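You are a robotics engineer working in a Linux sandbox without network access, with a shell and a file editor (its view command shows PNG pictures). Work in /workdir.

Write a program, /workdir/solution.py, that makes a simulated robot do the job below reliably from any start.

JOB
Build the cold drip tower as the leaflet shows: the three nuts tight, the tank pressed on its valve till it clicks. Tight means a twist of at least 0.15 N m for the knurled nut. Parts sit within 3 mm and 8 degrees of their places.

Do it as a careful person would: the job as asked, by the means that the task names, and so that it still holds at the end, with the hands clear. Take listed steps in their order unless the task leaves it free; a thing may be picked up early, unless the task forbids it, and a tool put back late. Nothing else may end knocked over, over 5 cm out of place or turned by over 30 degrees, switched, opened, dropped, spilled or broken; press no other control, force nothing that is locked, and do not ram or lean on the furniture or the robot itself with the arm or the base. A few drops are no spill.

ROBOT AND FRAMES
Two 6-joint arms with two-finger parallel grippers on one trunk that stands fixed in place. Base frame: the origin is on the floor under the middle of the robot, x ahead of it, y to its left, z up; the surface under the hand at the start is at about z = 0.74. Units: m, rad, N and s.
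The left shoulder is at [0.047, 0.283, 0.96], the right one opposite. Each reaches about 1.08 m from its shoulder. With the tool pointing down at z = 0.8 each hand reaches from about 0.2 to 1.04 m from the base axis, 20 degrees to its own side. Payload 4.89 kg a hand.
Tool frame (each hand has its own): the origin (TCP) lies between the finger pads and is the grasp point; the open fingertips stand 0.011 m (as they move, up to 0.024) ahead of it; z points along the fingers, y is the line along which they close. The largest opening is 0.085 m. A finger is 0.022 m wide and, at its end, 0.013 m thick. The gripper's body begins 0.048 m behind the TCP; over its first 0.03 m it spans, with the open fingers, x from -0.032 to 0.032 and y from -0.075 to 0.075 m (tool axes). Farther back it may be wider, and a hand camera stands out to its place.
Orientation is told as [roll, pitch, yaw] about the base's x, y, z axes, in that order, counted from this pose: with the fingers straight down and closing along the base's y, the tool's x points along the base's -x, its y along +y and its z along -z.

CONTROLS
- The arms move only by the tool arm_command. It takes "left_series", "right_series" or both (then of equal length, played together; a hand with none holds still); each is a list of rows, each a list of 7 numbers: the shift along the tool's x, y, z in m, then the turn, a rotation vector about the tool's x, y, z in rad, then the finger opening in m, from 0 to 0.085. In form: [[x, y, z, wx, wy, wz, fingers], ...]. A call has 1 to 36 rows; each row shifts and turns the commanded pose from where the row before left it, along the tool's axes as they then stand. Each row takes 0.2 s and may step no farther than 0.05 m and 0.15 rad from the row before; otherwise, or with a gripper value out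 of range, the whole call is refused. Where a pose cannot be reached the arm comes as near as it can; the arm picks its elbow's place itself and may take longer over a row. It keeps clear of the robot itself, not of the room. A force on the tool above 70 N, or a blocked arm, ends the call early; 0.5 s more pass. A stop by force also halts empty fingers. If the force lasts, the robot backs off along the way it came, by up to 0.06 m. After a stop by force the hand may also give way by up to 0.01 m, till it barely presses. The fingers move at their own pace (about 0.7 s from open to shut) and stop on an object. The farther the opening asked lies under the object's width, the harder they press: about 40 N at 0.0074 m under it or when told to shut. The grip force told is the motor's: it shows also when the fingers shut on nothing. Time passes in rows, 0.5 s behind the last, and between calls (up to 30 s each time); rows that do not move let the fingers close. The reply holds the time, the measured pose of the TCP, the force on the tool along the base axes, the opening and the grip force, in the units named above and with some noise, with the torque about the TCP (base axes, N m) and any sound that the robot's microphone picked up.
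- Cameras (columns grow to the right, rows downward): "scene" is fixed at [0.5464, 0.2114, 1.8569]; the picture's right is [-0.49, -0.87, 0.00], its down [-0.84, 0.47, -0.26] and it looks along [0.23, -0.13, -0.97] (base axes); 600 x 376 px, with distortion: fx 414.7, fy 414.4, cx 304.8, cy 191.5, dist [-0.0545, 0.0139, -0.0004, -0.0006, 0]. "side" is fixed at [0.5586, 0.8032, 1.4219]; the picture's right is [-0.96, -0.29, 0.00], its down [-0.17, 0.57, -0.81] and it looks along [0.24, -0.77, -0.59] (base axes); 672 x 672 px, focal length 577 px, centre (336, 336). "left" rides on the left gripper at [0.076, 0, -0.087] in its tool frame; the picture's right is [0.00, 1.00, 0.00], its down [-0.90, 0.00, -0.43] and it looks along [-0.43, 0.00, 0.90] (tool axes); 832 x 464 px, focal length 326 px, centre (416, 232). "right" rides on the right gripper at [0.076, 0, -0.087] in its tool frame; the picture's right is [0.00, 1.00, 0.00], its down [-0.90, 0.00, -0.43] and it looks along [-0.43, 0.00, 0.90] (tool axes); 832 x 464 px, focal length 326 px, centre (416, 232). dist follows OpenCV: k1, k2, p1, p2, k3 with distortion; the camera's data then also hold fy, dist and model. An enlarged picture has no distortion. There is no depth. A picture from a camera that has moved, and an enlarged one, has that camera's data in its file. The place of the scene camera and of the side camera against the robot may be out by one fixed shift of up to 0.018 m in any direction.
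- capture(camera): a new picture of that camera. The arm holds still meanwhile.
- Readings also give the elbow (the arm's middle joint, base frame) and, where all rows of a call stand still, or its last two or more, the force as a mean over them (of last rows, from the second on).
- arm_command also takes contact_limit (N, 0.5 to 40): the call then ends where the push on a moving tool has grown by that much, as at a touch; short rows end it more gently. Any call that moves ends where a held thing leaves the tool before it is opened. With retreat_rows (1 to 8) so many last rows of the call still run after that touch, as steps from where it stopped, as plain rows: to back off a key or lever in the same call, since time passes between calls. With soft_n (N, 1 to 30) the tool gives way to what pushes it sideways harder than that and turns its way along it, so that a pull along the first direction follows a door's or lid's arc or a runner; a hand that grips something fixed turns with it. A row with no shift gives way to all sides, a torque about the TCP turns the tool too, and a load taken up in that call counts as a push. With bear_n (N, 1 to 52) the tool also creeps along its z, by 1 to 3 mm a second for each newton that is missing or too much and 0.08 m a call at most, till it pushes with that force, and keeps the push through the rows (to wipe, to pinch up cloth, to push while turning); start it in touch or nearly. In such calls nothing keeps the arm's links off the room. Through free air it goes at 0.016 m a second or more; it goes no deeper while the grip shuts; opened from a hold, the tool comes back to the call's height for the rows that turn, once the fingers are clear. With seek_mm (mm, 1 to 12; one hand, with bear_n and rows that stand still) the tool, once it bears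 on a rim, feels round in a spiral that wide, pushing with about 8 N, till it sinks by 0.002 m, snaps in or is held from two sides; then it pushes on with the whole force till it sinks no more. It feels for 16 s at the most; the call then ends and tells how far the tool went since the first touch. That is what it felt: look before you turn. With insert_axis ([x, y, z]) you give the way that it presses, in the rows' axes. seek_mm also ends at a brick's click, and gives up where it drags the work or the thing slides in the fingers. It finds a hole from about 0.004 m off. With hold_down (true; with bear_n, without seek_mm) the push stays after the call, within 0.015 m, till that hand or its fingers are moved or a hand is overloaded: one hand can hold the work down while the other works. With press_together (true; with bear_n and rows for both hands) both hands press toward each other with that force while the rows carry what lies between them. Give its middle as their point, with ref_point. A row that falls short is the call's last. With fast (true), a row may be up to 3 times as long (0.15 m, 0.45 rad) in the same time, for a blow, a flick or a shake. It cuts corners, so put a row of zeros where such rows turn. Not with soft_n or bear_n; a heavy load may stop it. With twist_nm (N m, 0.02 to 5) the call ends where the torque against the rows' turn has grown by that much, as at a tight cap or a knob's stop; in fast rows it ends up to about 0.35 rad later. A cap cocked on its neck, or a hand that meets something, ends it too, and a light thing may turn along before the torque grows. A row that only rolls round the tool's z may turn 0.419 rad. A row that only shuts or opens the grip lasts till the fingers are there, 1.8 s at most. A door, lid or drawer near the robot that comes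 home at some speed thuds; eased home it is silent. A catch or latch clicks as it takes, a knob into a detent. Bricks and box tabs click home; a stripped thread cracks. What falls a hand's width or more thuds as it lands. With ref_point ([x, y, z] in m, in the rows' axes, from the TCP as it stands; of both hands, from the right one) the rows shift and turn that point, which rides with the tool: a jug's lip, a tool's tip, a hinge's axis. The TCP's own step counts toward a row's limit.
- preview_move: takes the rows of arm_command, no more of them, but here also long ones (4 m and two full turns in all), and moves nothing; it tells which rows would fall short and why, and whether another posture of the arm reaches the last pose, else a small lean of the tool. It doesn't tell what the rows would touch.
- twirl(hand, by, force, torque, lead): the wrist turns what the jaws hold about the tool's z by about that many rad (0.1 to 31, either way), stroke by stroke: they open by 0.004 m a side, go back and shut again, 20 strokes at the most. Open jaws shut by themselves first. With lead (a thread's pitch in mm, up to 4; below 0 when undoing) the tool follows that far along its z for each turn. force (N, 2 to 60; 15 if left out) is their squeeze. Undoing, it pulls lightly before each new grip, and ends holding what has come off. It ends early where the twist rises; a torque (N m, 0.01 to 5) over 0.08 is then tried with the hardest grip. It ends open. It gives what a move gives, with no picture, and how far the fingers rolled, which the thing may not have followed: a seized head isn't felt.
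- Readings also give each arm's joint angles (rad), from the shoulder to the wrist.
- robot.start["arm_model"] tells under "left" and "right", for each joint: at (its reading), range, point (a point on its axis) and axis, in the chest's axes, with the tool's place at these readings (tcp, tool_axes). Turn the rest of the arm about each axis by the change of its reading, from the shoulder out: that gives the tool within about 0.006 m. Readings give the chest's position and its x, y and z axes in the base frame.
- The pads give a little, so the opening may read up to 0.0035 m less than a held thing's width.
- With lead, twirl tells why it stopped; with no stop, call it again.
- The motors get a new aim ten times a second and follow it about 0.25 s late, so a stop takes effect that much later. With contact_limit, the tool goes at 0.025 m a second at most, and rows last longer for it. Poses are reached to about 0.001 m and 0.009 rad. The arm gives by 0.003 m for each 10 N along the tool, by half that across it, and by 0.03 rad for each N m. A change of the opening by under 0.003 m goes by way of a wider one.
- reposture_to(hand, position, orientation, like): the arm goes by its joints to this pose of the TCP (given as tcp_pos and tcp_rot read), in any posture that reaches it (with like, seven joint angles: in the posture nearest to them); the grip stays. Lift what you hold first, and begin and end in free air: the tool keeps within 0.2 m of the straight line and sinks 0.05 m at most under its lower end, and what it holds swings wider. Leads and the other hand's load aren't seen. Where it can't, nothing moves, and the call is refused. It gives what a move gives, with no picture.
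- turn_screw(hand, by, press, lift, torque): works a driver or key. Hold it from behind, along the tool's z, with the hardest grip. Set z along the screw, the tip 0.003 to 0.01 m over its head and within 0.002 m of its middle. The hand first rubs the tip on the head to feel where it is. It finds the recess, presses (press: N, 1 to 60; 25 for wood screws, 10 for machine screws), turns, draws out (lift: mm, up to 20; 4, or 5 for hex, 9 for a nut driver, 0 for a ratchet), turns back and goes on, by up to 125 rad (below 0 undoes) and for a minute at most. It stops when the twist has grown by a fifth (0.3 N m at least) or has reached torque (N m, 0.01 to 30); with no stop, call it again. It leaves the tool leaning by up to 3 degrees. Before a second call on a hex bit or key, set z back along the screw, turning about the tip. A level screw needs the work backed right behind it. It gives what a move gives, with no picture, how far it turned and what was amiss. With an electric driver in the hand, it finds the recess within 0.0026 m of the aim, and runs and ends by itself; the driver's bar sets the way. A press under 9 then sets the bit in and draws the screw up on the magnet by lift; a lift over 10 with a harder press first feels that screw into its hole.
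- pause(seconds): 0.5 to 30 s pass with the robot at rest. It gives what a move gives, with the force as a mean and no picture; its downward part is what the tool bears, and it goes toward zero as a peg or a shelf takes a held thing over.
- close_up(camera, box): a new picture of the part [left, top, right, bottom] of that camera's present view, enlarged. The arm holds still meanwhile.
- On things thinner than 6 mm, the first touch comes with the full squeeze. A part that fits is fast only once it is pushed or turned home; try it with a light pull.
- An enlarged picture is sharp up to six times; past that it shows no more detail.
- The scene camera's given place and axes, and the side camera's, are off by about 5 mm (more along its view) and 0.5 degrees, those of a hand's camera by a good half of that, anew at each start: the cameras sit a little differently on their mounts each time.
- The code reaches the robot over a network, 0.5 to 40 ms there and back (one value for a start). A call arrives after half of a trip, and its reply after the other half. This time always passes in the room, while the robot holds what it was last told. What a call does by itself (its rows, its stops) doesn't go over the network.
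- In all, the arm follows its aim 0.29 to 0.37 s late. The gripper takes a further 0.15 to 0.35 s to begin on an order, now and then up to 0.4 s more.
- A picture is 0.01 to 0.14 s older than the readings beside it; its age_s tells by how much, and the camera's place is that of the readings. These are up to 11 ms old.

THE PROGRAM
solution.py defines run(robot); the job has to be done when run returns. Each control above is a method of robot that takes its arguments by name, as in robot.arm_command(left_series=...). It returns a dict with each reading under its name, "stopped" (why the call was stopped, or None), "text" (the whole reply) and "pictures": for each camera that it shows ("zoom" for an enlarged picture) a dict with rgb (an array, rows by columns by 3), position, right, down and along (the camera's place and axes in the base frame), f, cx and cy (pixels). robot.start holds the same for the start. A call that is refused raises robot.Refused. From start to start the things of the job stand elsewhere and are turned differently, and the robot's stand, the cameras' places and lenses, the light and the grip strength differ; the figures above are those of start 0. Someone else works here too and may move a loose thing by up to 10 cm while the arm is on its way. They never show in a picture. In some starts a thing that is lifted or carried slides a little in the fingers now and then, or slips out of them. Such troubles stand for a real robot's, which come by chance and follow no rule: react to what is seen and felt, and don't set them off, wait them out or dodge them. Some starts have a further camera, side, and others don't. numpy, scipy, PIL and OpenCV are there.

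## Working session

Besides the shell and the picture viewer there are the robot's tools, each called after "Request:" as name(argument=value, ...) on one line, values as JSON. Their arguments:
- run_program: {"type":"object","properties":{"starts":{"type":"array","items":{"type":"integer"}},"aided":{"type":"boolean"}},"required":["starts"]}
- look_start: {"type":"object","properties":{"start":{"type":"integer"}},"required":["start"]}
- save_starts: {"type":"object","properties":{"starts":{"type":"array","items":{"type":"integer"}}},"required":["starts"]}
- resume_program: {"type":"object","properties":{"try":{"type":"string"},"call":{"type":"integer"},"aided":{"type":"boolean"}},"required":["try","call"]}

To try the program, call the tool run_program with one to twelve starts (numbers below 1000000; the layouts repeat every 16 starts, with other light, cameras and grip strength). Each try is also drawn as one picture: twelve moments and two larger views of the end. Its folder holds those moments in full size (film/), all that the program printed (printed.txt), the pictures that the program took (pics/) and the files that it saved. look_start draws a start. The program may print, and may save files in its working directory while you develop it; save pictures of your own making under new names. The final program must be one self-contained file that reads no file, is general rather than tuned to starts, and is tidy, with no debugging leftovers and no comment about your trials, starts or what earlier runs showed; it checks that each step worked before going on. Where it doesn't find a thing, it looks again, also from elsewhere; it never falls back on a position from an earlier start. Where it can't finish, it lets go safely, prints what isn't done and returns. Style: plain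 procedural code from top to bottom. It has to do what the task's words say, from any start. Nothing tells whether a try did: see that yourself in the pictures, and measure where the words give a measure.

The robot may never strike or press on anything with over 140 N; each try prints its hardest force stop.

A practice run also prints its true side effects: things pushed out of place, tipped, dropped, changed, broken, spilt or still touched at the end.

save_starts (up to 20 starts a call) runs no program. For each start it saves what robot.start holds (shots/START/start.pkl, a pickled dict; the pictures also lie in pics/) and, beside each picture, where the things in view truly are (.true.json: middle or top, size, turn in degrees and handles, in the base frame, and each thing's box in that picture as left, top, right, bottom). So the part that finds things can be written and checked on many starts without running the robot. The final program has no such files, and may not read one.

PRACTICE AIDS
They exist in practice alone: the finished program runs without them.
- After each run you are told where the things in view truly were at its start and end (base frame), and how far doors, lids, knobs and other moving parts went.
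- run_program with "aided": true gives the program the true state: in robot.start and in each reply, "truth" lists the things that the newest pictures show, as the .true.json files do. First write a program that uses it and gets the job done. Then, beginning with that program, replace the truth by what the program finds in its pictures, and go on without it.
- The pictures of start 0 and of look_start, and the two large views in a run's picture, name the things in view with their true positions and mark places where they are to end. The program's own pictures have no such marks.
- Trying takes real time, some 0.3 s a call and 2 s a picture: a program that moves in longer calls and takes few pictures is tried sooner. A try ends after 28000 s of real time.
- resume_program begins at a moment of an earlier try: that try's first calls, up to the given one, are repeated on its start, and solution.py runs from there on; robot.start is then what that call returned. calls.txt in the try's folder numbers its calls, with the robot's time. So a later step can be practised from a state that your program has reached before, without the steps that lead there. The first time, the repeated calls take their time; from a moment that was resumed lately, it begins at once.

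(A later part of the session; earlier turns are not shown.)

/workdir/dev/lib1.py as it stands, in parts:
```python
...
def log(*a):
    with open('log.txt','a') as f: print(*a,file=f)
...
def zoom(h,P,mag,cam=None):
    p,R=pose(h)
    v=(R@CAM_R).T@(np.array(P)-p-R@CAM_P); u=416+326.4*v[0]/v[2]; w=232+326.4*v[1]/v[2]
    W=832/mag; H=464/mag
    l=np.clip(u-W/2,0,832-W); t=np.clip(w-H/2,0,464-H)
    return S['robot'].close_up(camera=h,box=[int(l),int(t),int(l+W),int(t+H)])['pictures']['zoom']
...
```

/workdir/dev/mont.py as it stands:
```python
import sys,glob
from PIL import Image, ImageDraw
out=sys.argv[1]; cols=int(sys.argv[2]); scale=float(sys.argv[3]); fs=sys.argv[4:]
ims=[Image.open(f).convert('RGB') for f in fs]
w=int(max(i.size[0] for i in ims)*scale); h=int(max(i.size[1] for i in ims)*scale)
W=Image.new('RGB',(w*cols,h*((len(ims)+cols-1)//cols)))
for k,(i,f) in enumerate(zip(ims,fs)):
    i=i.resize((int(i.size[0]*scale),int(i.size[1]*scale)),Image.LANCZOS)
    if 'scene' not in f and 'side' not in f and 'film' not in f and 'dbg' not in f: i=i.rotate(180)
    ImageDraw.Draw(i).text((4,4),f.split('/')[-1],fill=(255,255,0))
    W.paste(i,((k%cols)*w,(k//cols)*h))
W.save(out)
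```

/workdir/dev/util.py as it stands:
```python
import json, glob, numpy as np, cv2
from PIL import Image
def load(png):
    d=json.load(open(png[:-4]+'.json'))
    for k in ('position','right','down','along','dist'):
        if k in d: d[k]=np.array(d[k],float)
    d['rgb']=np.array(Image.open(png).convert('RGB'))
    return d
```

Request:
run_program(starts=[8,9,10,11,12,13,14,15], aided=true)

```text
start 8: the program ran to its end; ended at 21 s after 18 calls; force stops 0; side effects: none; picture: runs/007_start8/film.png
truly, at the start (base frame, m): tower base middle [0.811, 0.115, 0.757], turned -90.0 degrees; dark leg middle [0.928, -0.085, 0.807], turned -90.0 degrees; pale leg middle [0.866, -0.085, 0.798], turned -90.0 degrees; dark leg middle [0.928, -0.165, 0.807], turned -90.0 degrees; pale leg middle [0.866, -0.165, 0.798], turned -90.0 degrees; dark leg middle [0.928, -0.245, 0.807], turned -90.0 degrees; pale leg middle [0.866, -0.245, 0.798], turned -90.0 degrees; dark deck middle [0.875, 0.43, 0.766], turned -90.0 degrees; pale deck middle [0.725, 0.43, 0.766], turned -90.0 degrees; coffee carafe middle [0.953, -0.363, 0.778], turned -92.0 degrees; filter cup middle [0.752, -0.068, 0.778], turned 1.0 degrees; filter sieve middle [0.737, 0.002, 0.767], turned 152.0 degrees; shower plate middle [0.676, 0.207, 0.751], turned 60.0 degrees; drip valve middle [0.799, -0.002, 0.761], turned -147.0 degrees; tank lid middle [0.813, -0.331, 0.751], turned -79.0 degrees; knurled nut middle [0.928, 0.203, 0.748], turned 20.0 degrees
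truly, at the end (base frame, m): tower base middle [0.811, 0.115, 0.757], turned -90.0 degrees; dark leg middle [0.928, -0.085, 0.807], turned -90.0 degrees; pale leg middle [0.866, -0.085, 0.798], turned -90.0 degrees; dark leg middle [0.928, -0.165, 0.807], turned -90.0 degrees; pale leg middle [0.866, -0.165, 0.798], turned -90.0 degrees; dark leg middle [0.928, -0.245, 0.807], turned -90.0 degrees; pale leg middle [0.866, -0.245, 0.798], turned -90.0 degrees; dark deck middle [0.875, 0.43, 0.766], turned -90.0 degrees; pale deck middle [0.725, 0.43, 0.766], turned -90.0 degrees; coffee carafe middle [0.953, -0.363, 0.778], turned -92.0 degrees; filter cup middle [0.752, -0.068, 0.778], turned 1.0 degrees; filter sieve middle [0.737, 0.002, 0.767], turned 152.0 degrees; shower plate middle [0.676, 0.207, 0.751], turned 60.0 degrees; drip valve middle [0.799, -0.002, 0.761], turned -147.0 degrees; tank lid middle [0.813, -0.331, 0.751], turned -79.0 degrees; knurled nut middle [0.928, 0.203, 0.748], turned 20.0 degrees
real 25.902339696884155

start 9: the program ran to its end; ended at 23 s after 18 calls; force stops 0; side effects: none; picture: runs/007_start9/film.png
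truly, at the start (base frame, m): tower base middle [0.811, 0.015, 0.757], turned -90.0 degrees; dark leg middle [0.928, -0.185, 0.807], turned -90.0 degrees; pale leg middle [0.866, -0.185, 0.798], turned -90.0 degrees; dark leg middle [0.928, -0.265, 0.807], turned -90.0 degrees; pale leg middle [0.866, -0.265, 0.798], turned -90.0 degrees; dark leg middle [0.928, -0.345, 0.807], turned -90.0 degrees; pale leg middle [0.866, -0.345, 0.798], turned -90.0 degrees; dark deck middle [0.859, 0.343, 0.766], turned -90.0 degrees; pale deck middle [0.709, 0.343, 0.766], turned -90.0 degrees; coffee carafe middle [1.071, -0.241, 0.778], turned 30.0 degrees; filter cup middle [0.959, 0.001, 0.773], turned -106.0 degrees; filter sieve middle [0.862, -0.108, 0.767], turned 126.0 degrees; shower plate middle [0.823, 0.134, 0.751], turned -96.0 degrees; drip valve middle [1.001, -0.441, 0.761], turned -141.0 degrees; tank lid middle [0.674, -0.041, 0.751], turned -129.0 degrees; knurled nut middle [0.723, 0.139, 0.748], turned -15.0 degrees
truly, at the end (base frame, m): tower base middle [0.811, 0.015, 0.757], turned -90.0 degrees; dark leg middle [0.928, -0.185, 0.807], turned -90.0 degrees; pale leg middle [0.866, -0.185, 0.798], turned -90.0 degrees; dark leg middle [0.928, -0.265, 0.807], turned -90.0 degrees; pale leg middle [0.866, -0.265, 0.798], turned -90.0 degrees; dark leg middle [0.928, -0.345, 0.807], turned -90.0 degrees; pale leg middle [0.866, -0.345, 0.798], turned -90.0 degrees; dark deck middle [0.859, 0.343, 0.766], turned -90.0 degrees; pale deck middle [0.709, 0.343, 0.766], turned -90.0 degrees; coffee carafe middle [1.071, -0.241, 0.778], turned 30.0 degrees; filter cup middle [0.959, 0.001, 0.773], turned -106.0 degrees; filter sieve middle [0.862, -0.108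, 0.767], turned 126.0 degrees; shower plate middle [0.823, 0.134, 0.751], turned -96.0 degrees; drip valve middle [1.001, -0.441, 0.761], turned -141.0 degrees; tank lid middle [0.674, -0.041, 0.751], turned -129.0 degrees; knurled nut middle [0.723, 0.139, 0.748], turned -15.0 degrees
real 27.310497999191284

start 10: the program ran to its end; ended at 19 s after 18 calls; force stops 0; side effects: none; picture: runs/007_start10/film.png
truly, at the start (base frame, m): tower base middle [0.975, -0.002, 0.757], turned 13.0 degrees; dark leg middle [0.907, -0.178, 0.807], turned -90.0 degrees; pale leg middle [0.845, -0.177, 0.798], turned -90.0 degrees; dark leg middle [0.907, -0.258, 0.807], turned -90.0 degrees; pale leg middle [0.845, -0.257, 0.798], turned -90.0 degrees; dark leg middle [0.906, -0.338, 0.807], turned -90.0 degrees; pale leg middle [0.844, -0.337, 0.798], turned -90.0 degrees; dark deck middle [0.875, 0.33, 0.766], turned -90.0 degrees; pale deck middle [0.688, 0.108, 0.751], turned -92.0 degrees; coffee carafe middle [0.771, -0.49, 0.778], turned -16.0 degrees; filter cup middle [1.04, -0.3, 0.773], turned 50.0 degrees; filter sieve middle [0.752, -0.196, 0.772], turned 64.0 degrees; shower plate middle [0.661, -0.019, 0.751], turned -39.0 degrees; drip valve middle [0.892, -0.443, 0.761], turned -104.0 degrees; tank lid middle [0.668, -0.341, 0.756], turned -90.0 degrees; knurled nut middle [0.942, 0.13, 0.748], turned 133.0 degrees
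truly, at the end (base frame, m): tower base middle [0.975, -0.002, 0.757], turned 13.0 degrees; dark leg middle [0.907, -0.178, 0.807], turned -90.0 degrees; pale leg middle [0.845, -0.177, 0.798], turned -90.0 degrees; dark leg middle [0.907, -0.258, 0.807], turned -90.0 degrees; pale leg middle [0.845, -0.257, 0.798], turned -90.0 degrees; dark leg middle [0.906, -0.338, 0.807], turned -90.0 degrees; pale leg middle [0.844, -0.337, 0.798], turned -90.0 degrees; dark deck middle [0.875, 0.33, 0.766], turned -90.0 degrees; pale deck middle [0.688, 0.108, 0.751], turned -92.0 degrees; coffee carafe middle [0.771, -0.49, 0.778], turned -16.0 degrees; filter cup middle [1.04, -0.3, 0.773], turned 50.0 degrees; filter sieve middle [0.752, -0.196, 0.772], turned 64.0 degrees; shower plate middle [0.661, -0.019, 0.751], turned -39.0 degrees; drip valve middle [0.892, -0.443, 0.761], turned -104.0 degrees; tank lid middle [0.668, -0.341, 0.756], turned -90.0 degrees; knurled nut middle [0.942, 0.13, 0.748], turned 133.0 degrees
real 24.83258843421936

start 11: the program ran to its end; ended at 23 s after 18 calls; force stops 0; side effects: none; picture: runs/007_start11/film.png
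truly, at the start (base frame, m): tower base middle [0.768, 0.075, 0.757], turned 6.0 degrees; dark leg middle [0.928, -0.085, 0.807], turned -90.0 degrees; pale leg middle [0.866, -0.085, 0.798], turned -90.0 degrees; dark leg middle [0.928, -0.165, 0.807], turned -90.0 degrees; pale leg middle [0.866, -0.165, 0.798], turned -90.0 degrees; dark leg middle [0.928, -0.245, 0.807], turned -90.0 degrees; pale leg middle [0.866, -0.245, 0.798], turned -90.0 degrees; dark deck middle [0.875, 0.43, 0.766], turned -90.0 degrees; pale deck middle [0.725, 0.43, 0.766], turned -90.0 degrees; coffee carafe middle [0.785, -0.253, 0.783], turned -90.0 degrees; filter cup middle [0.695, -0.246, 0.778], turned -171.0 degrees; filter sieve middle [0.797, -0.09, 0.772], turned 26.0 degrees; shower plate middle [0.757, 0.236, 0.751], turned 178.0 degrees; drip valve middle [0.904, -0.304, 0.761], turned -50.0 degrees; tank lid middle [0.707, -0.351, 0.751], turned -23.0 degrees; knurled nut middle [0.728, 0.308, 0.753], turned 47.0 degrees
truly, at the end (base frame, m): tower base middle [0.768, 0.075, 0.757], turned 6.0 degrees; dark leg middle [0.928, -0.085, 0.807], turned -90.0 degrees; pale leg middle [0.866, -0.085, 0.798], turned -90.0 degrees; dark leg middle [0.928, -0.165, 0.807], turned -90.0 degrees; pale leg middle [0.866, -0.165, 0.798], turned -90.0 degrees; dark leg middle [0.928, -0.245, 0.807], turned -90.0 degrees; pale leg middle [0.866, -0.245, 0.798], turned -90.0 degrees; dark deck middle [0.875, 0.43, 0.766], turned -90.0 degrees; pale deck middle [0.725, 0.43, 0.766], turned -90.0 degrees; coffee carafe middle [0.785, -0.253, 0.783], turned -90.0 degrees; filter cup middle [0.695, -0.246, 0.778], turned -171.0 degrees; filter sieve middle [0.797, -0.09, 0.772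], turned 26.0 degrees; shower plate middle [0.757, 0.236, 0.751], turned 178.0 degrees; drip valve middle [0.904, -0.304, 0.761], turned -50.0 degrees; tank lid middle [0.707, -0.351, 0.751], turned -23.0 degrees; knurled nut middle [0.728, 0.308, 0.753], turned 47.0 degrees
real 26.29867959022522

start 12: the program ran to its end; ended at 21 s after 18 calls; force stops 0; side effects: none; picture: runs/007_start12/film.png
truly, at the start (base frame, m): tower base middle [0.811, 0.015, 0.757], turned -90.0 degrees; dark leg middle [0.928, -0.185, 0.807], turned -90.0 degrees; pale leg middle [0.866, -0.185, 0.798], turned -90.0 degrees; dark leg middle [0.928, -0.265, 0.807], turned -90.0 degrees; pale leg middle [0.866, -0.265, 0.798], turned -90.0 degrees; dark leg middle [0.928, -0.345, 0.807], turned -90.0 degrees; pale leg middle [0.866, -0.345, 0.798], turned -90.0 degrees; dark deck middle [0.866, 0.333, 0.766], turned -92.0 degrees; pale deck middle [0.716, 0.338, 0.766], turned -92.0 degrees; coffee carafe middle [1.115, -0.379, 0.778], turned -117.0 degrees; filter cup middle [0.682, -0.061, 0.773], turned -37.0 degrees; filter sieve middle [0.897, -0.516, 0.767], turned -74.0 degrees; shower plate middle [0.68, 0.201, 0.756], turned -61.0 degrees; drip valve middle [0.962, 0.047, 0.761], turned -73.0 degrees; tank lid middle [0.772, -0.268, 0.756], turned -160.0 degrees; knurled nut middle [1.027, 0.065, 0.748], turned 31.0 degrees
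truly, at the end (base frame, m): tower base middle [0.811, 0.015, 0.757], turned -90.0 degrees; dark leg middle [0.928, -0.185, 0.807], turned -90.0 degrees; pale leg middle [0.866, -0.185, 0.798], turned -90.0 degrees; dark leg middle [0.928, -0.265, 0.807], turned -90.0 degrees; pale leg middle [0.866, -0.265, 0.798], turned -90.0 degrees; dark leg middle [0.928, -0.345, 0.807], turned -90.0 degrees; pale leg middle [0.866, -0.345, 0.798], turned -90.0 degrees; dark deck middle [0.866, 0.333, 0.766], turned -92.0 degrees; pale deck middle [0.716, 0.338, 0.766], turned -92.0 degrees; coffee carafe middle [1.115, -0.379, 0.778], turned -117.0 degrees; filter cup middle [0.682, -0.061, 0.773], turned -37.0 degrees; filter sieve middle [0.897, -0.516, 0.767], turned -74.0 degrees; shower plate middle [0.68, 0.201, 0.756], turned -61.0 degrees; drip valve middle [0.962, 0.047, 0.761], turned -73.0 degrees; tank lid middle [0.772, -0.268, 0.756], turned -160.0 degrees; knurled nut middle [1.027, 0.065, 0.748], turned 31.0 degrees
real 25.64705801010132

start 13: the program ran to its end; ended at 23 s after 18 calls; force stops 0; side effects: none; picture: runs/007_start13/film.png
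truly, at the start (base frame, m): tower base middle [0.679, 0.014, 0.757], turned 95.0 degrees; dark leg middle [0.928, -0.185, 0.807], turned -90.0 degrees; pale leg middle [0.866, -0.185, 0.798], turned -90.0 degrees; dark leg middle [0.928, -0.265, 0.807], turned -90.0 degrees; pale leg middle [0.866, -0.265, 0.798], turned -90.0 degrees; dark leg middle [0.928, -0.345, 0.807], turned -90.0 degrees; pale leg middle [0.866, -0.345, 0.798], turned -90.0 degrees; dark deck middle [0.875, 0.33, 0.766], turned -90.0 degrees; pale deck middle [0.725, 0.33, 0.766], turned -90.0 degrees; coffee carafe middle [0.929, -0.502, 0.778], turned 19.0 degrees; filter cup middle [0.819, 0.012, 0.773], turned 162.0 degrees; filter sieve middle [0.661, -0.449, 0.767], turned -167.0 degrees; shower plate middle [0.863, 0.095, 0.751], turned -89.0 degrees; drip valve middle [0.77, -0.458, 0.761], turned 161.0 degrees; tank lid middle [1.115, -0.306, 0.751], turned -101.0 degrees; knurled nut middle [0.845, -0.066, 0.748], turned 113.0 degrees
truly, at the end (base frame, m): tower base middle [0.679, 0.014, 0.757], turned 95.0 degrees; dark leg middle [0.928, -0.185, 0.807], turned -90.0 degrees; pale leg middle [0.866, -0.185, 0.798], turned -90.0 degrees; dark leg middle [0.928, -0.265, 0.807], turned -90.0 degrees; pale leg middle [0.866, -0.265, 0.798], turned -90.0 degrees; dark leg middle [0.928, -0.345, 0.807], turned -90.0 degrees; pale leg middle [0.866, -0.345, 0.798], turned -90.0 degrees; dark deck middle [0.875, 0.33, 0.766], turned -90.0 degrees; pale deck middle [0.725, 0.33, 0.766], turned -90.0 degrees; coffee carafe middle [0.929, -0.502, 0.778], turned 19.0 degrees; filter cup middle [0.819, 0.012, 0.773], turned 162.0 degrees; filter sieve middle [0.661, -0.449, 0.767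], turned -167.0 degrees; shower plate middle [0.863, 0.095, 0.751], turned -89.0 degrees; drip valve middle [0.77, -0.458, 0.761], turned 161.0 degrees; tank lid middle [1.115, -0.306, 0.751], turned -101.0 degrees; knurled nut middle [0.845, -0.066, 0.748], turned 113.0 degrees
real 26.95642399787903

start 14: the program ran to its end; ended at 23 s after 18 calls; force stops 0; side effects: none; picture: runs/007_start14/film.png
truly, at the start (base frame, m): tower base middle [0.815, 0.025, 0.757], turned -99.0 degrees; dark leg middle [0.928, -0.185, 0.807], turned -90.0 degrees; pale leg middle [0.866, -0.185, 0.798], turned -90.0 degrees; dark leg middle [0.928, -0.265, 0.807], turned -90.0 degrees; pale leg middle [0.866, -0.265, 0.798], turned -90.0 degrees; dark leg middle [0.928, -0.345, 0.807], turned -90.0 degrees; pale leg middle [0.866, -0.345, 0.798], turned -90.0 degrees; dark deck middle [0.875, 0.33, 0.766], turned -90.0 degrees; pale deck middle [0.725, 0.33, 0.766], turned -90.0 degrees; coffee carafe middle [0.673, -0.063, 0.778], turned -114.0 degrees; filter cup middle [0.977, -0.039, 0.773], turned -173.0 degrees; filter sieve middle [0.62, -0.338, 0.767], turned 172.0 degrees; shower plate middle [0.672, 0.106, 0.751], turned -6.0 degrees; drip valve middle [0.79, -0.449, 0.761], turned -57.0 degrees; tank lid middle [0.744, -0.259, 0.756], turned -87.0 degrees; knurled nut middle [0.634, 0.037, 0.748], turned -97.0 degrees
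truly, at the end (base frame, m): tower base middle [0.815, 0.025, 0.757], turned -99.0 degrees; dark leg middle [0.928, -0.185, 0.807], turned -90.0 degrees; pale leg middle [0.866, -0.185, 0.798], turned -90.0 degrees; dark leg middle [0.928, -0.265, 0.807], turned -90.0 degrees; pale leg middle [0.866, -0.265, 0.798], turned -90.0 degrees; dark leg middle [0.928, -0.345, 0.807], turned -90.0 degrees; pale leg middle [0.866, -0.345, 0.798], turned -90.0 degrees; dark deck middle [0.875, 0.33, 0.766], turned -90.0 degrees; pale deck middle [0.725, 0.33, 0.766], turned -90.0 degrees; coffee carafe middle [0.673, -0.063, 0.778], turned -114.0 degrees; filter cup middle [0.977, -0.039, 0.773], turned -173.0 degrees; filter sieve middle [0.62, -0.338, 0.767], turned 172.0 degrees; shower plate middle [0.672, 0.106, 0.751], turned -6.0 degrees; drip valve middle [0.79, -0.449, 0.761], turned -57.0 degrees; tank lid middle [0.744, -0.259, 0.756], turned -87.0 degrees; knurled nut middle [0.634, 0.037, 0.748], turned -97.0 degrees
real 25.640039920806885

start 15: the program ran to its end; ended at 23 s after 18 calls; force stops 0; side effects: none; picture: runs/007_start15/film.png
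truly, at the start (base frame, m): tower base middle [0.842, 0.02, 0.757], turned -89.0 degrees; dark leg middle [0.928, -0.185, 0.807], turned -90.0 degrees; pale leg middle [0.866, -0.185, 0.798], turned -90.0 degrees; dark leg middle [0.928, -0.265, 0.807], turned -90.0 degrees; pale leg middle [0.866, -0.265, 0.798], turned -90.0 degrees; dark leg middle [0.928, -0.345, 0.807], turned -90.0 degrees; pale leg middle [0.866, -0.345, 0.798], turned -90.0 degrees; dark deck middle [0.864, 0.34, 0.766], turned -88.0 degrees; pale deck middle [0.714, 0.333, 0.766], turned -88.0 degrees; coffee carafe middle [1.0, -0.505, 0.778], turned -98.0 degrees; filter cup middle [0.681, -0.311, 0.778], turned -138.0 degrees; filter sieve middle [0.706, -0.451, 0.767], turned 97.0 degrees; shower plate middle [0.652, -0.011, 0.751], turned -68.0 degrees; drip valve middle [0.681, -0.08, 0.761], turned 33.0 degrees; tank lid middle [0.867, -0.472, 0.751], turned -20.0 degrees; knurled nut middle [0.72, 0.022, 0.748], turned -92.0 degrees
truly, at the end (base frame, m): tower base middle [0.842, 0.02, 0.757], turned -89.0 degrees; dark leg middle [0.928, -0.185, 0.807], turned -90.0 degrees; pale leg middle [0.866, -0.185, 0.798], turned -90.0 degrees; dark leg middle [0.928, -0.265, 0.807], turned -90.0 degrees; pale leg middle [0.866, -0.265, 0.798], turned -90.0 degrees; dark leg middle [0.928, -0.345, 0.807], turned -90.0 degrees; pale leg middle [0.866, -0.345, 0.798], turned -90.0 degrees; dark deck middle [0.864, 0.34, 0.766], turned -88.0 degrees; pale deck middle [0.714, 0.333, 0.766], turned -88.0 degrees; coffee carafe middle [1.0, -0.505, 0.778], turned -98.0 degrees; filter cup middle [0.681, -0.311, 0.778], turned -138.0 degrees; filter sieve middle [0.706, -0.451, 0.767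], turned 97.0 degrees; shower plate middle [0.652, -0.011, 0.751], turned -68.0 degrees; drip valve middle [0.681, -0.08, 0.761], turned 33.0 degrees; tank lid middle [0.867, -0.472, 0.751], turned -20.0 degrees; knurled nut middle [0.72, 0.022, 0.748], turned -92.0 degrees
real 26.215266227722168
```

```bash
cd /workdir; ls runs/007_start10 runs/007_start10/pics; python3 dev/mont.py pics/m1.png 2 1 $(ls runs/007_start10/pics/*.png | grep -v 000_ | head -8)
```

```text
runs/007_start10:
calls.txt
film
film.png
log.txt
pics
printed.txt
solution.py

runs/007_start10/pics:
000_left.json
000_left.png
000_right.json
000_right.png
000_scene.json
000_scene.png
000_side.json
000_side.png
002_left.json
002_left.png
003_right.json
003_right.png
005_left.json
005_left.png
006_right.json
006_right.png
009_zoom.json
009_zoom.png
011_zoom.json
011_zoom.png
013_zoom.json
013_zoom.png
016_zoom.json
016_zoom.png
018_zoom.json
018_zoom.png
020_zoom.json
020_zoom.png
```

View /workdir/pics/m1.png

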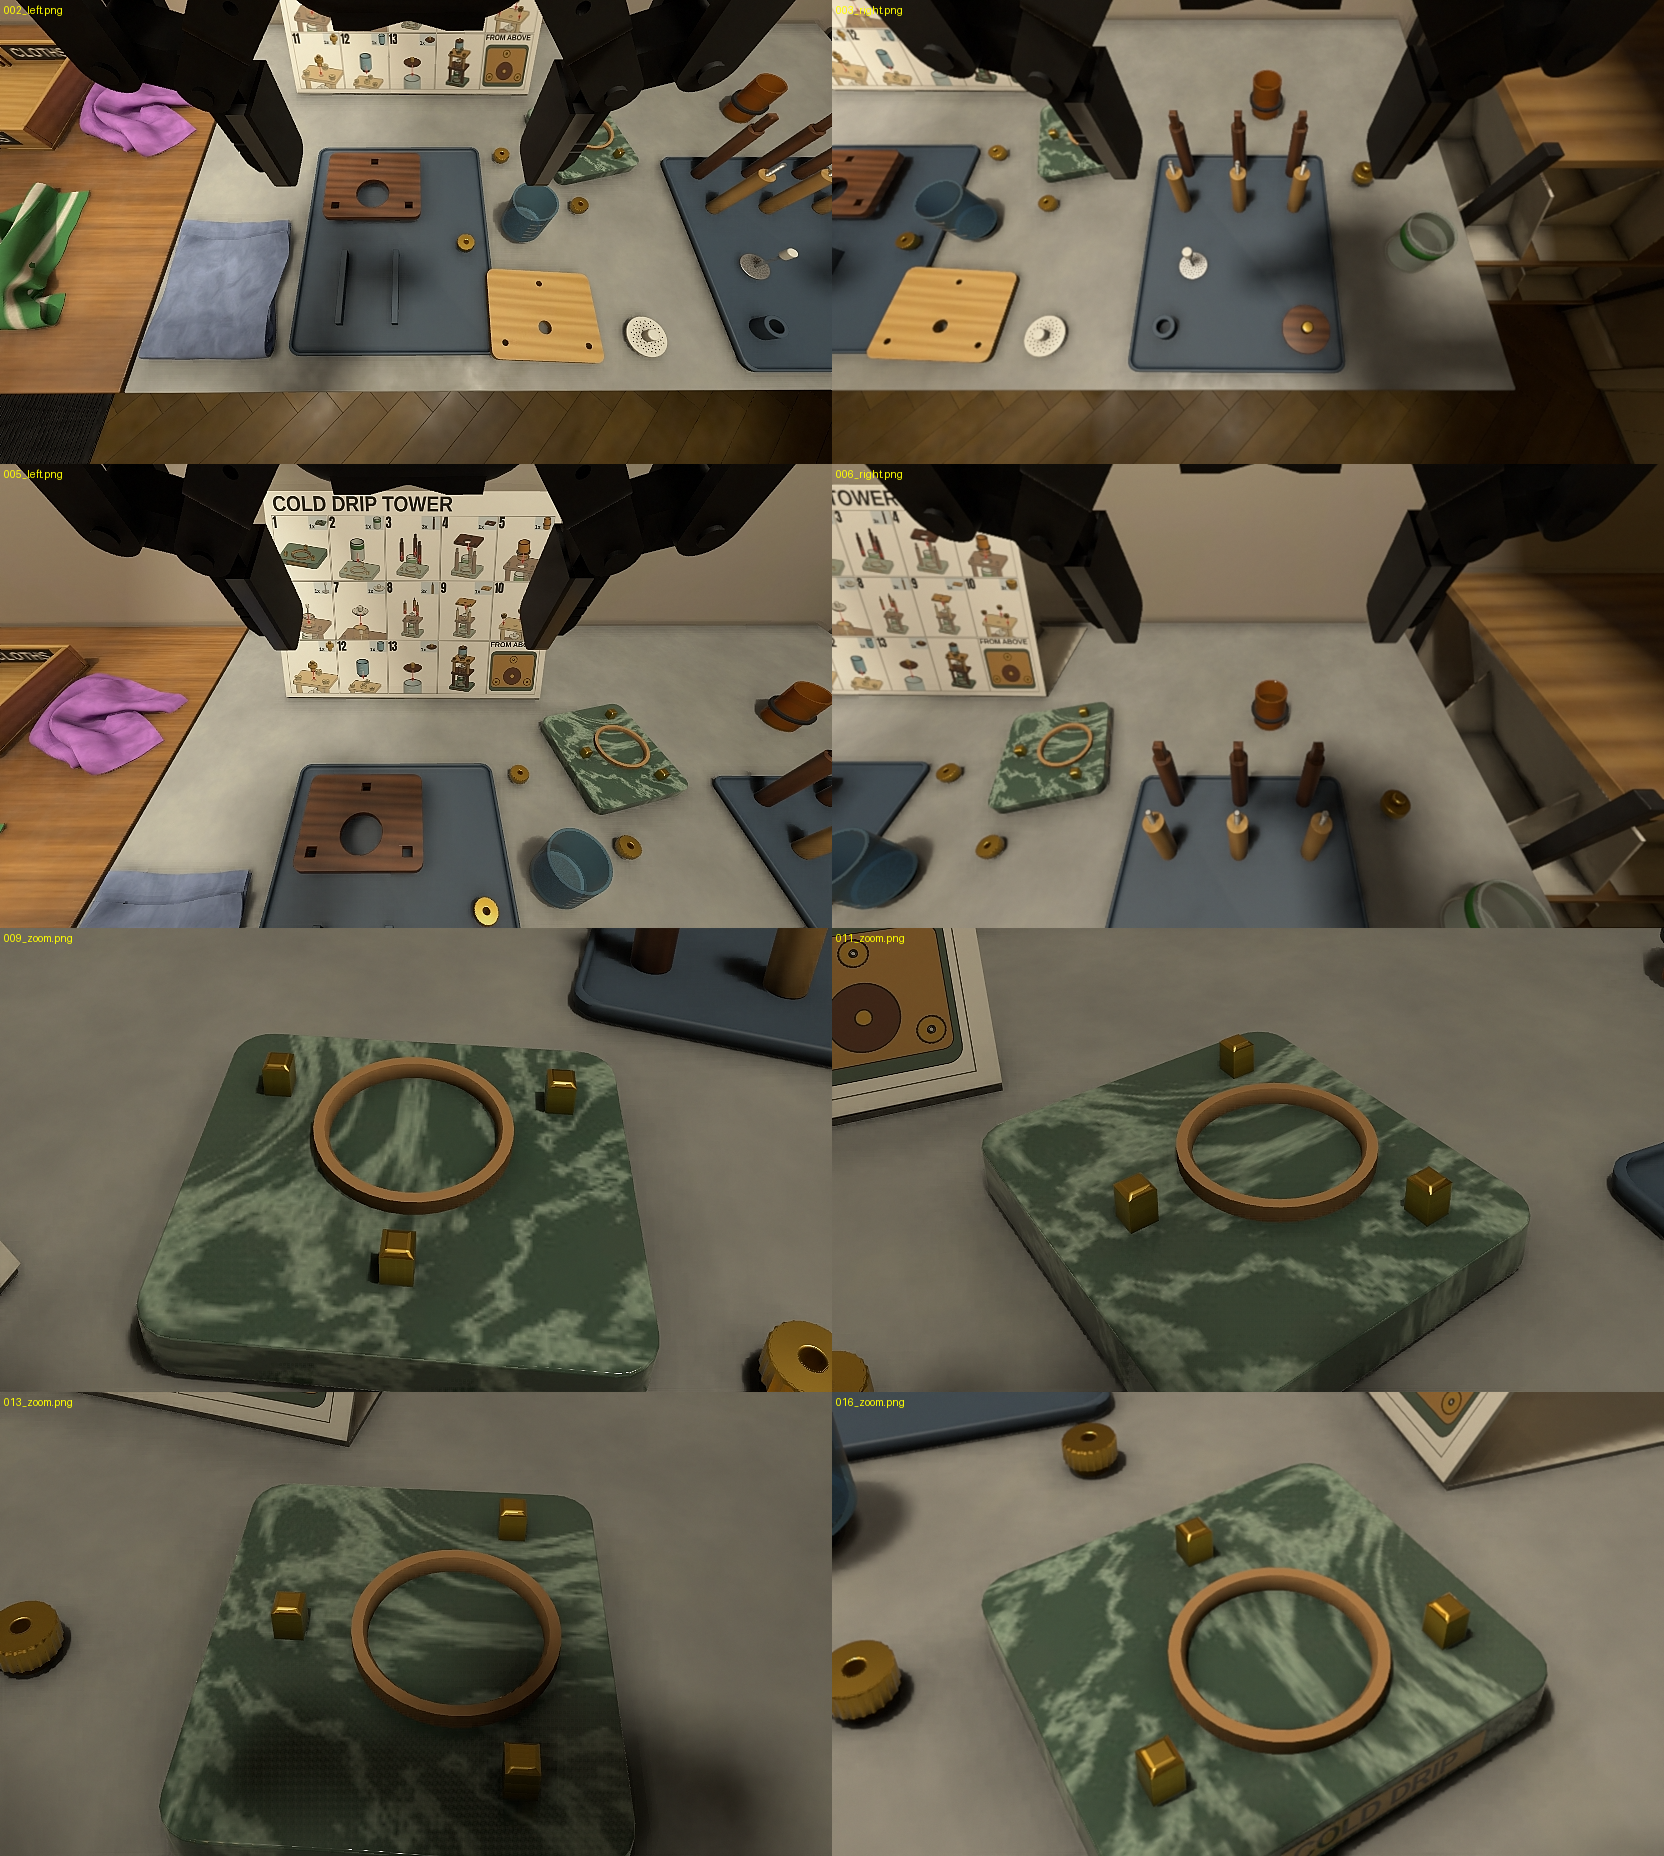

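```bash
cd /workdir; cat > dev/cal.py <<'EOF'
import sys; sys.path.insert(0,'/workdir/dev')
from util import *
from scipy.spatial.transform import Rotation as Rot
from scipy.optimize import least_squares
import pickle
def rv(v): return Rot.from_rotvec(v).as_matrix()
def cam(d,off=np.zeros(6)):
    R=np.array([d['right'],d['down'],d['along']]).T
    U,_,Vt=np.linalg.svd(R); R=U@Vt
    return d['position']+R@off[:3], R@rv(off[3:])
def proj(d,off,P):
    C,R=cam(d,off); v=(P-C)@R
    return np.stack([d['cx']+d['f']*v[...,0]/v[...,2]-0.5,d['cy']+d['f']*v[...,1]/v[...,2]-0.5],-1)
def back(d,off,uv,z):
    C,R=cam(d,off); r=np.stack([(uv[...,0]+0.5-d['cx'])/d['f'],(uv[...,1]+0.5-d['cy'])/d['f'],np.ones(uv.shape[:-1])],-1)@R.T
    return C+r*((z-C[2])/r[...,2])[...,None]
def rect(d,off,c,z,res=0.0003,n=600):
    g=(np.arange(n)-n/2)*res
    P=np.stack(list(np.meshgrid(c[0]+g,c[1]+g))+[np.full((n,n),z)],-1)
    uv=proj(d,off,P).astype(np.float32)
    return cv2.remap(d['rgb'],uv[...,0],uv[...,1],cv2.INTER_LINEAR),uv
def calib(pics,hands,c,z0=0.762,verbose=False):
    x=np.zeros(13); x[12]=z0
    for it,sr in enumerate((36,6)):
        R=[]
        for d,h in zip(pics,hands):
            im,uv=rect(d,x[6*h:6*h+6],c,x[12]); f=im.astype(np.float32)+4
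            g=np.log(f[...,1]); hp=cv2.GaussianBlur(g,(0,0),1.2)-cv2.GaussianBlur(g,(0,0),7)
            b=cv2.GaussianBlur(f,(0,0),1.5)
            m=((b[...,1]>0.97*b[...,0])&(im.sum(2)>0)).astype(np.uint8)
            R.append((hp,uv,cv2.erode(m,np.ones((37,37),np.uint8))))
        M=[]
        w=16
        for i in range(len(pics)):
            for j in range(i):
                a,b=R[i],R[j]
                for v in range(60,541,20):
                    for u in range(60,541,20):
                        if not a[2][v,u]: continue
                        t=a[0][v-w:v+w+1,u-w:u+w+1]
                        if t.std()<0.03: continue
                        s=cv2.matchTemplate(b[0][v-w-sr:v+w+sr+1,u-w-sr:u+w+sr+1],t,cv2.TM_CCOEFF_NORMED)
                        k=np.unravel_index(s.argmax(),s.shape)
                        if s.max()<0.85 or min(k)==0 or max(k)==2*sr: continue
                        dy=0.5*(s[k[0]-1,k[1]]-s[k[0]+1,k[1]])/(s[k[0]-1,k[1]]-2*s[k]+s[k[0]+1,k[1]])
                        dx=0.5*(s[k[0],k[1]-1]-s[k[0],k[1]+1])/(s[k[0],k[1]-1]-2*s[k]+s[k[0],k[1]+1])
                        q=cv2.getRectSubPix(np.ascontiguousarray(b[1][...,0]),(1,1),(u+k[1]-sr+dx,v+k[0]-sr+dy))[0,0],cv2.getRectSubPix(np.ascontiguousarray(b[1][...,1]),(1,1),(u+k[1]-sr+dx,v+k[0]-sr+dy))[0,0]
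                        M.append((i,j,*a[1][v,u],*q))
        M=np.array(M)
        def res(x):
            A=np.zeros((len(M),3)); B=A.copy()
            for i,(d,h) in enumerate(zip(pics,hands)):
                k=M[:,0]==i; A[k]=back(d,x[6*h:6*h+6],M[k,2:4],x[12])
                k=M[:,1]==i; B[k]=back(d,x[6*h:6*h+6],M[k,4:6],x[12])
            return ((A-B)[:,:2]*1000).ravel()
        r=least_squares(res,x,loss='soft_l1',f_scale=0.1,x_scale=0.001); x=r.x
    e=r.fun.reshape(-1,2)
    if verbose:
        for i in range(len(pics)):
            for j in range(i):
                k=(M[:,0]==i)&(M[:,1]==j)
                if k.any(): print(i,j,k.sum(),np.median(e[k],0).round(2),end=' | ')
    return x,len(M),np.median(np.abs(e))
if __name__=='__main__':
    out={}
    for s in range(16):
        run=glob.glob(f'/workdir/runs/00[67]_start{s}')[0]
        pics=[load(f) for f in sorted(glob.glob(run+'/pics/*zoom.png'))]
        b=[t for f in glob.glob(f'/workdir/shots/{s}/pics/*.true.json') for t in json.load(open(f))['things'] if t['name']=='tower base'][0]
        x,n,e=calib(pics,[0,0,0,1,1,1],b['centre'],verbose=s==0)
        out[s]=x
        print(s,n,round(e,3),(x[:12]*1000).round(1),round(x[12],5))
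    pickle.dump(out,open('/workdir/dev/cal.pkl','wb'))
EOF
time python3 dev/cal.py
```

```text
1 0 188 [ 0.03 -0.31] | 2 0 177 [ 0.12 -0.1 ] | 2 1 184 [0.06 0.16] | 3 0 199 [-0.07 -0.38] | 3 1 202 [-0.13 -0.07] | 3 2 193 [-0.22 -0.26] | 4 0 182 [ 0.04 -0.28] | 4 1 198 [0.01 0.03] | 4 2 180 [-0.08 -0.11] | 4 3 195 [0.1 0.1] | 5 0 179 [ 0.06 -0.42] | 5 1 187 [-0.01 -0.12] | 5 2 174 [-0.03 -0.28] | 5 3 187 [ 0.12 -0.04] | 5 4 180 [-0.03 -0.16] | 0 2805 0.123 [-2.1 -1.9  4.6  2.   6.7 -9.6  0.6  0.3  3.   3.6  3.3 -2.1] 0.7592
1 2876 0.085 [ 1.6 -1.9 -6.1  2.2  2.8  5.9  1.5 -0.7  5.   0.7  0.6 -1.6] 0.75964
2 2590 0.185 [-2.6 -1.6  5.8 -4.2  9.7 -1.4 -2.1  0.5  7.9  0.4  1.7 -0.4] 0.75964
3 2933 0.148 [ 0.1  4.8 -3.   1.2 -5.7 -3.3 -4.7  2.4 -2.3  1.3  3.   0.6] 0.76004
4 3347 0.077 [ 0.5 -0.8 -6.6  3.1 -7.3  1.3  5.9  0.5 -1.   0.2 -9.6  1.2] 0.76016
5 2914 0.106 [ 0.7 -2.8 -4.6 -4.   3.4 -3.6 -0.9 -1.3 -0.9 -1.1  8.4 -4.2] 0.75963
6 2850 0.107 [-0.7  0.8  1.6 -4.6  1.6 -3.6  1.5  1.3  4.1 -1.1 -3.1  2.9] 0.7597
7 2824 0.084 [ 1.1 -0.5  0.2  1.2  2.6  2.9 -2.3  0.5 -3.8 -1.1  1.8  5.4] 0.7595
8 2876 0.098 [  0.7   1.3   3.    1.3  -5.7   2.1   0.1   3.4  -4.9  -4.7 -12.5   4.7] 0.75979
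9 3055 0.078 [ 1.5 -3.2  0.2 -4.  -3.2 -1.5  0.8  1.3 -0.4 -2.8  1.1 -2.4] 0.75946
10 3329 0.119 [  2.5   4.8 -19.6  -6.7 -17.   10.9   6.1   3.8 -15.2   1.6 -11.9   8.7] 0.75957
11 2474 0.052 [-0.8  0.6  1.9  2.4  3.  -0.3 -3.8 -0.1  3.7 -0.3  5.4 -6.1] 0.75992
12 2905 0.142 [ 1.   1.7 -4.   1.8 -2.3  0.6  1.8  6.1  3.7  2.3  0.2  1.2] 0.75929
13 3161 0.101 [ 2.3  1.8 -4.1 -0.8  1.8 -3.8 -3.4 -4.2 -4.9 -2.4  4.3  0.5] 0.7595
14 2950 0.074 [ 3.2  1.6  6.   4.5 -3.4  6.2  1.3 -1.3  4.5 -4.1  2.1 -2.6] 0.75953
15 3196 0.202 [-4.2  2.1 -5.   5.8  3.6 -5.7 -1.3  3.   0.3  6.   6.4 -3.7] 0.75974
real	1m40.419s
user	1m48.583s
sys	0m1.980s
```

```bash
cd /workdir; cat > dev/meas.py <<'EOF'
import sys; sys.path.insert(0,'/workdir/dev')
from cal import *
def rectview(d,off,c,yaw,z,half=0.085,res=0.0002,grid=0.01):
    n=int(2*half/res); g=(np.arange(n)-n/2)*res
    X,Y=np.meshgrid(g,-g); R=rv([0,0,yaw])
    P=np.stack([X,Y,0*X],-1)@R.T+[c[0],c[1],z]
    uv=proj(d,off,P).astype(np.float32)
    im=cv2.remap(d['rgb'],uv[...,0],uv[...,1],cv2.INTER_LINEAR)
    return gridit(im,n,res,grid)
def gridit(im,n,res,grid):
    im=(255*(im/255.)**0.75).astype(np.uint8)
    for k in range(-20,21):
        i=int(round(n/2+k*grid/res))
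        if 0<=i<n:
            a=0.5 if k==0 else 0.22
            im[i,:]=im[i,:]*(1-a)+a*np.array([0,255,255]); im[:,i]=im[:,i]*(1-a)+a*np.array([0,255,255])
    return im
if __name__=='__main__':
    X=pickle.load(open('dev/cal.pkl','rb'))
    x=X[11]; run='runs/007_start11'
    pics=[load(f) for f in sorted(glob.glob(run+'/pics/*zoom.png'))]
    a=rectview(pics[0],x[:6],[0.768,0.075],np.radians(6),0.760)
    b=rectview(pics[2],x[:6],[0.768,0.075],np.radians(6),0.766)
    x=X[0]; d=load('runs/004_start0/pics/009_zoom.png')
    c=rectview(d,x[:6],[0.875,0.33],np.radians(-90),0.771)
    d=load('runs/006_start0/pics/002_left.png')
    e=rectview(d,x[:6],[0.725,0.33],np.radians(-90),0.771)
    Image.fromarray(np.vstack([np.hstack([a,b]),np.hstack([c,e])])).save('pics/m1.png')
EOF
python3 dev/meas.py
```

```text
(no output)
```

View /workdir/pics/m1.png

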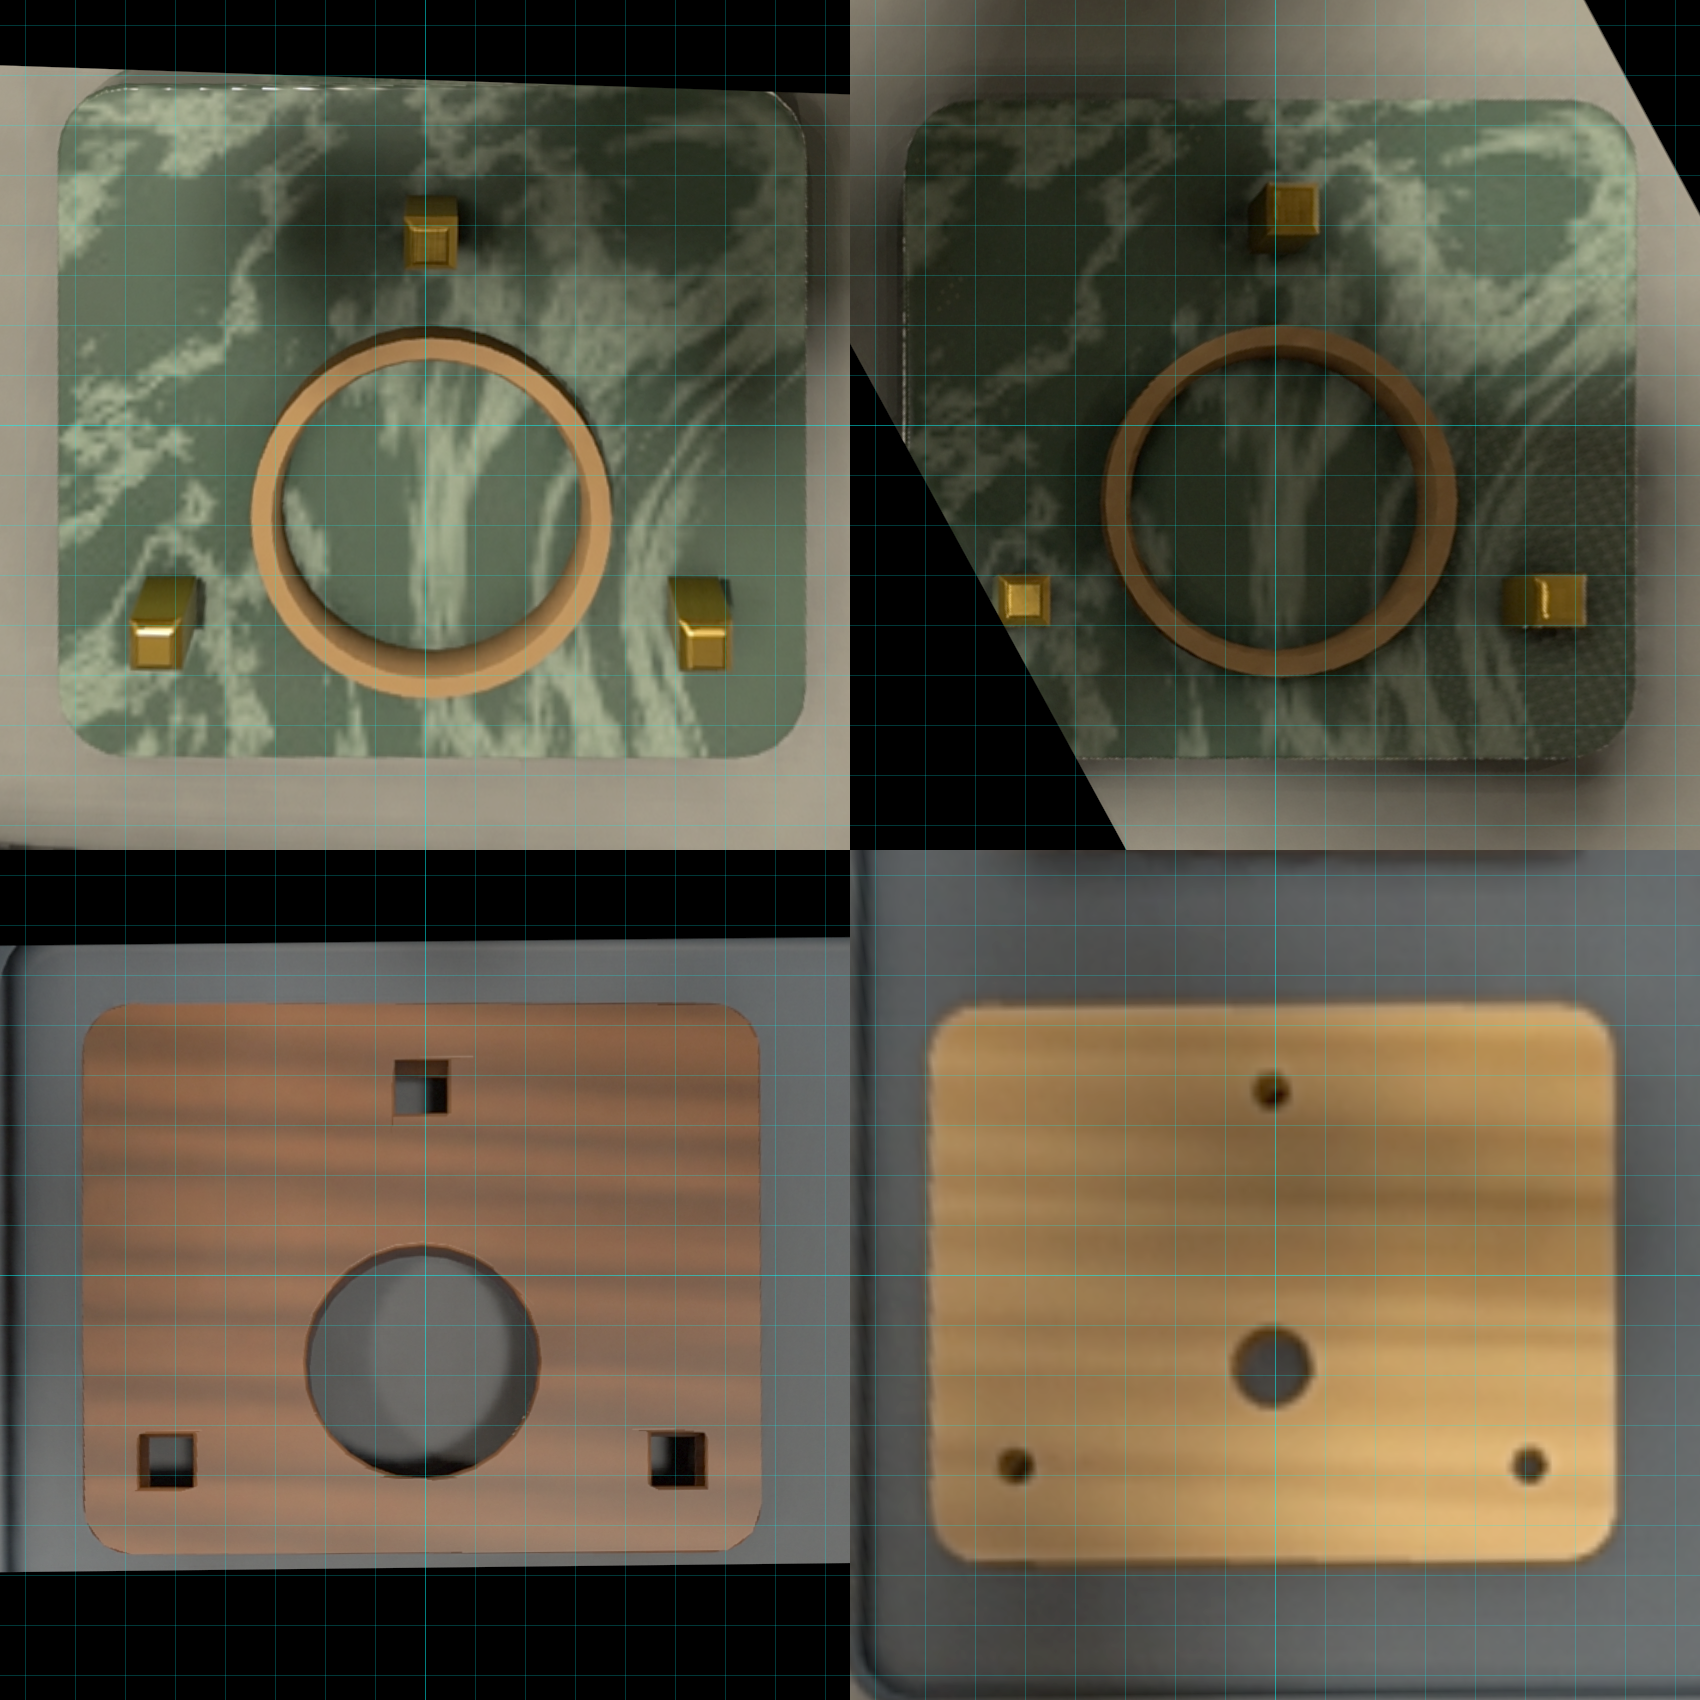

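```bash
cd /workdir; cat > dev/meas2.py <<'EOF'
import sys; sys.path.insert(0,'/workdir/dev')
from meas import *
def sideview(d,off,c,zc,half=0.0425,res=0.0001,grid=0.005):
    C,_=cam(d,off); u=np.array([c[1]-C[1],C[0]-c[0],0]); u/=np.linalg.norm(u)
    n=int(2*half/res); g=(np.arange(n)-n/2)*res
    X,Y=np.meshgrid(g,-g)
    P=X[...,None]*u+Y[...,None]*np.array([0,0,1.])+[c[0],c[1],zc]
    uv=proj(d,off,P).astype(np.float32)
    return gridit(cv2.remap(d['rgb'],uv[...,0],uv[...,1],cv2.INTER_LINEAR),n,res,grid)
if __name__=='__main__':
    X=pickle.load(open('dev/cal.pkl','rb')); x=X[0]
    P=lambda k:load(f'runs/004_start0/pics/{k:03d}_zoom.png')
    k=dict(half=0.03,res=0.0001)
    ims=[sideview(P(14),x[:6],[0.827,0.209],0.745,**k),sideview(P(17),x[:6],[0.64,0.092],0.75,**k),sideview(P(19),x[:6],[0.695,-0.001],0.77,**k),
    sideview(P(24),x[6:12],[0.675,-0.27],0.755,**k),sideview(P(32),x[6:12],[0.93,-0.461],0.76,**k),sideview(P(26),x[6:12],[0.852,-0.261],0.845,**k)]
    k=dict(half=0.045,res=0.00015)
    ims+=[sideview(P(23),x[6:12],[0.726,-0.363],0.785,**k),sideview(P(35),x[6:12],[1.045,-0.066],0.77,**k),sideview(P(25),x[6:12],[0.694,-0.118],0.78,**k)]
    ims=[cv2.resize(i,(600,600)) for i in ims]
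    Image.fromarray(np.vstack([np.hstack(ims[i:i+3]) for i in (0,3,6)])).save('pics/m1.png')
EOF
ls runs/004_start0/pics/*zoom.png | xargs -n1 basename | tr '\n' ' '; python3 dev/meas2.py
```

```text
002_zoom.png 005_zoom.png 006_zoom.png 009_zoom.png 011_zoom.png 013_zoom.png 014_zoom.png 017_zoom.png 018_zoom.png 023_zoom.png 024_zoom.png 025_zoom.png 026_zoom.png 029_zoom.png 032_zoom.png 035_zoom.png Traceback (most recent call last):
  File "/workdir/dev/meas2.py", line 14, in <module>
    ims=[sideview(P(14),x[:6],[0.827,0.209],0.745,**k),sideview(P(17),x[:6],[0.64,0.092],0.75,**k),sideview(P(19),x[:6],[0.695,-0.001],0.77,**k),
                                                                                                            ~^^^^
  File "/workdir/dev/meas2.py", line 12, in <lambda>
    P=lambda k:load(f'runs/004_start0/pics/{k:03d}_zoom.png')
               ~~~~^^^^^^^^^^^^^^^^^^^^^^^^^^^^^^^^^^^^^^^^^^
  File "/workdir/dev/util.py", line 4, in load
    d=json.load(open(png[:-4]+'.json'))
                ~~~~^^^^^^^^^^^^^^^^^^
FileNotFoundError: [Errno 2] No such file or directory: 'runs/004_start0/pics/019_zoom.json'
```

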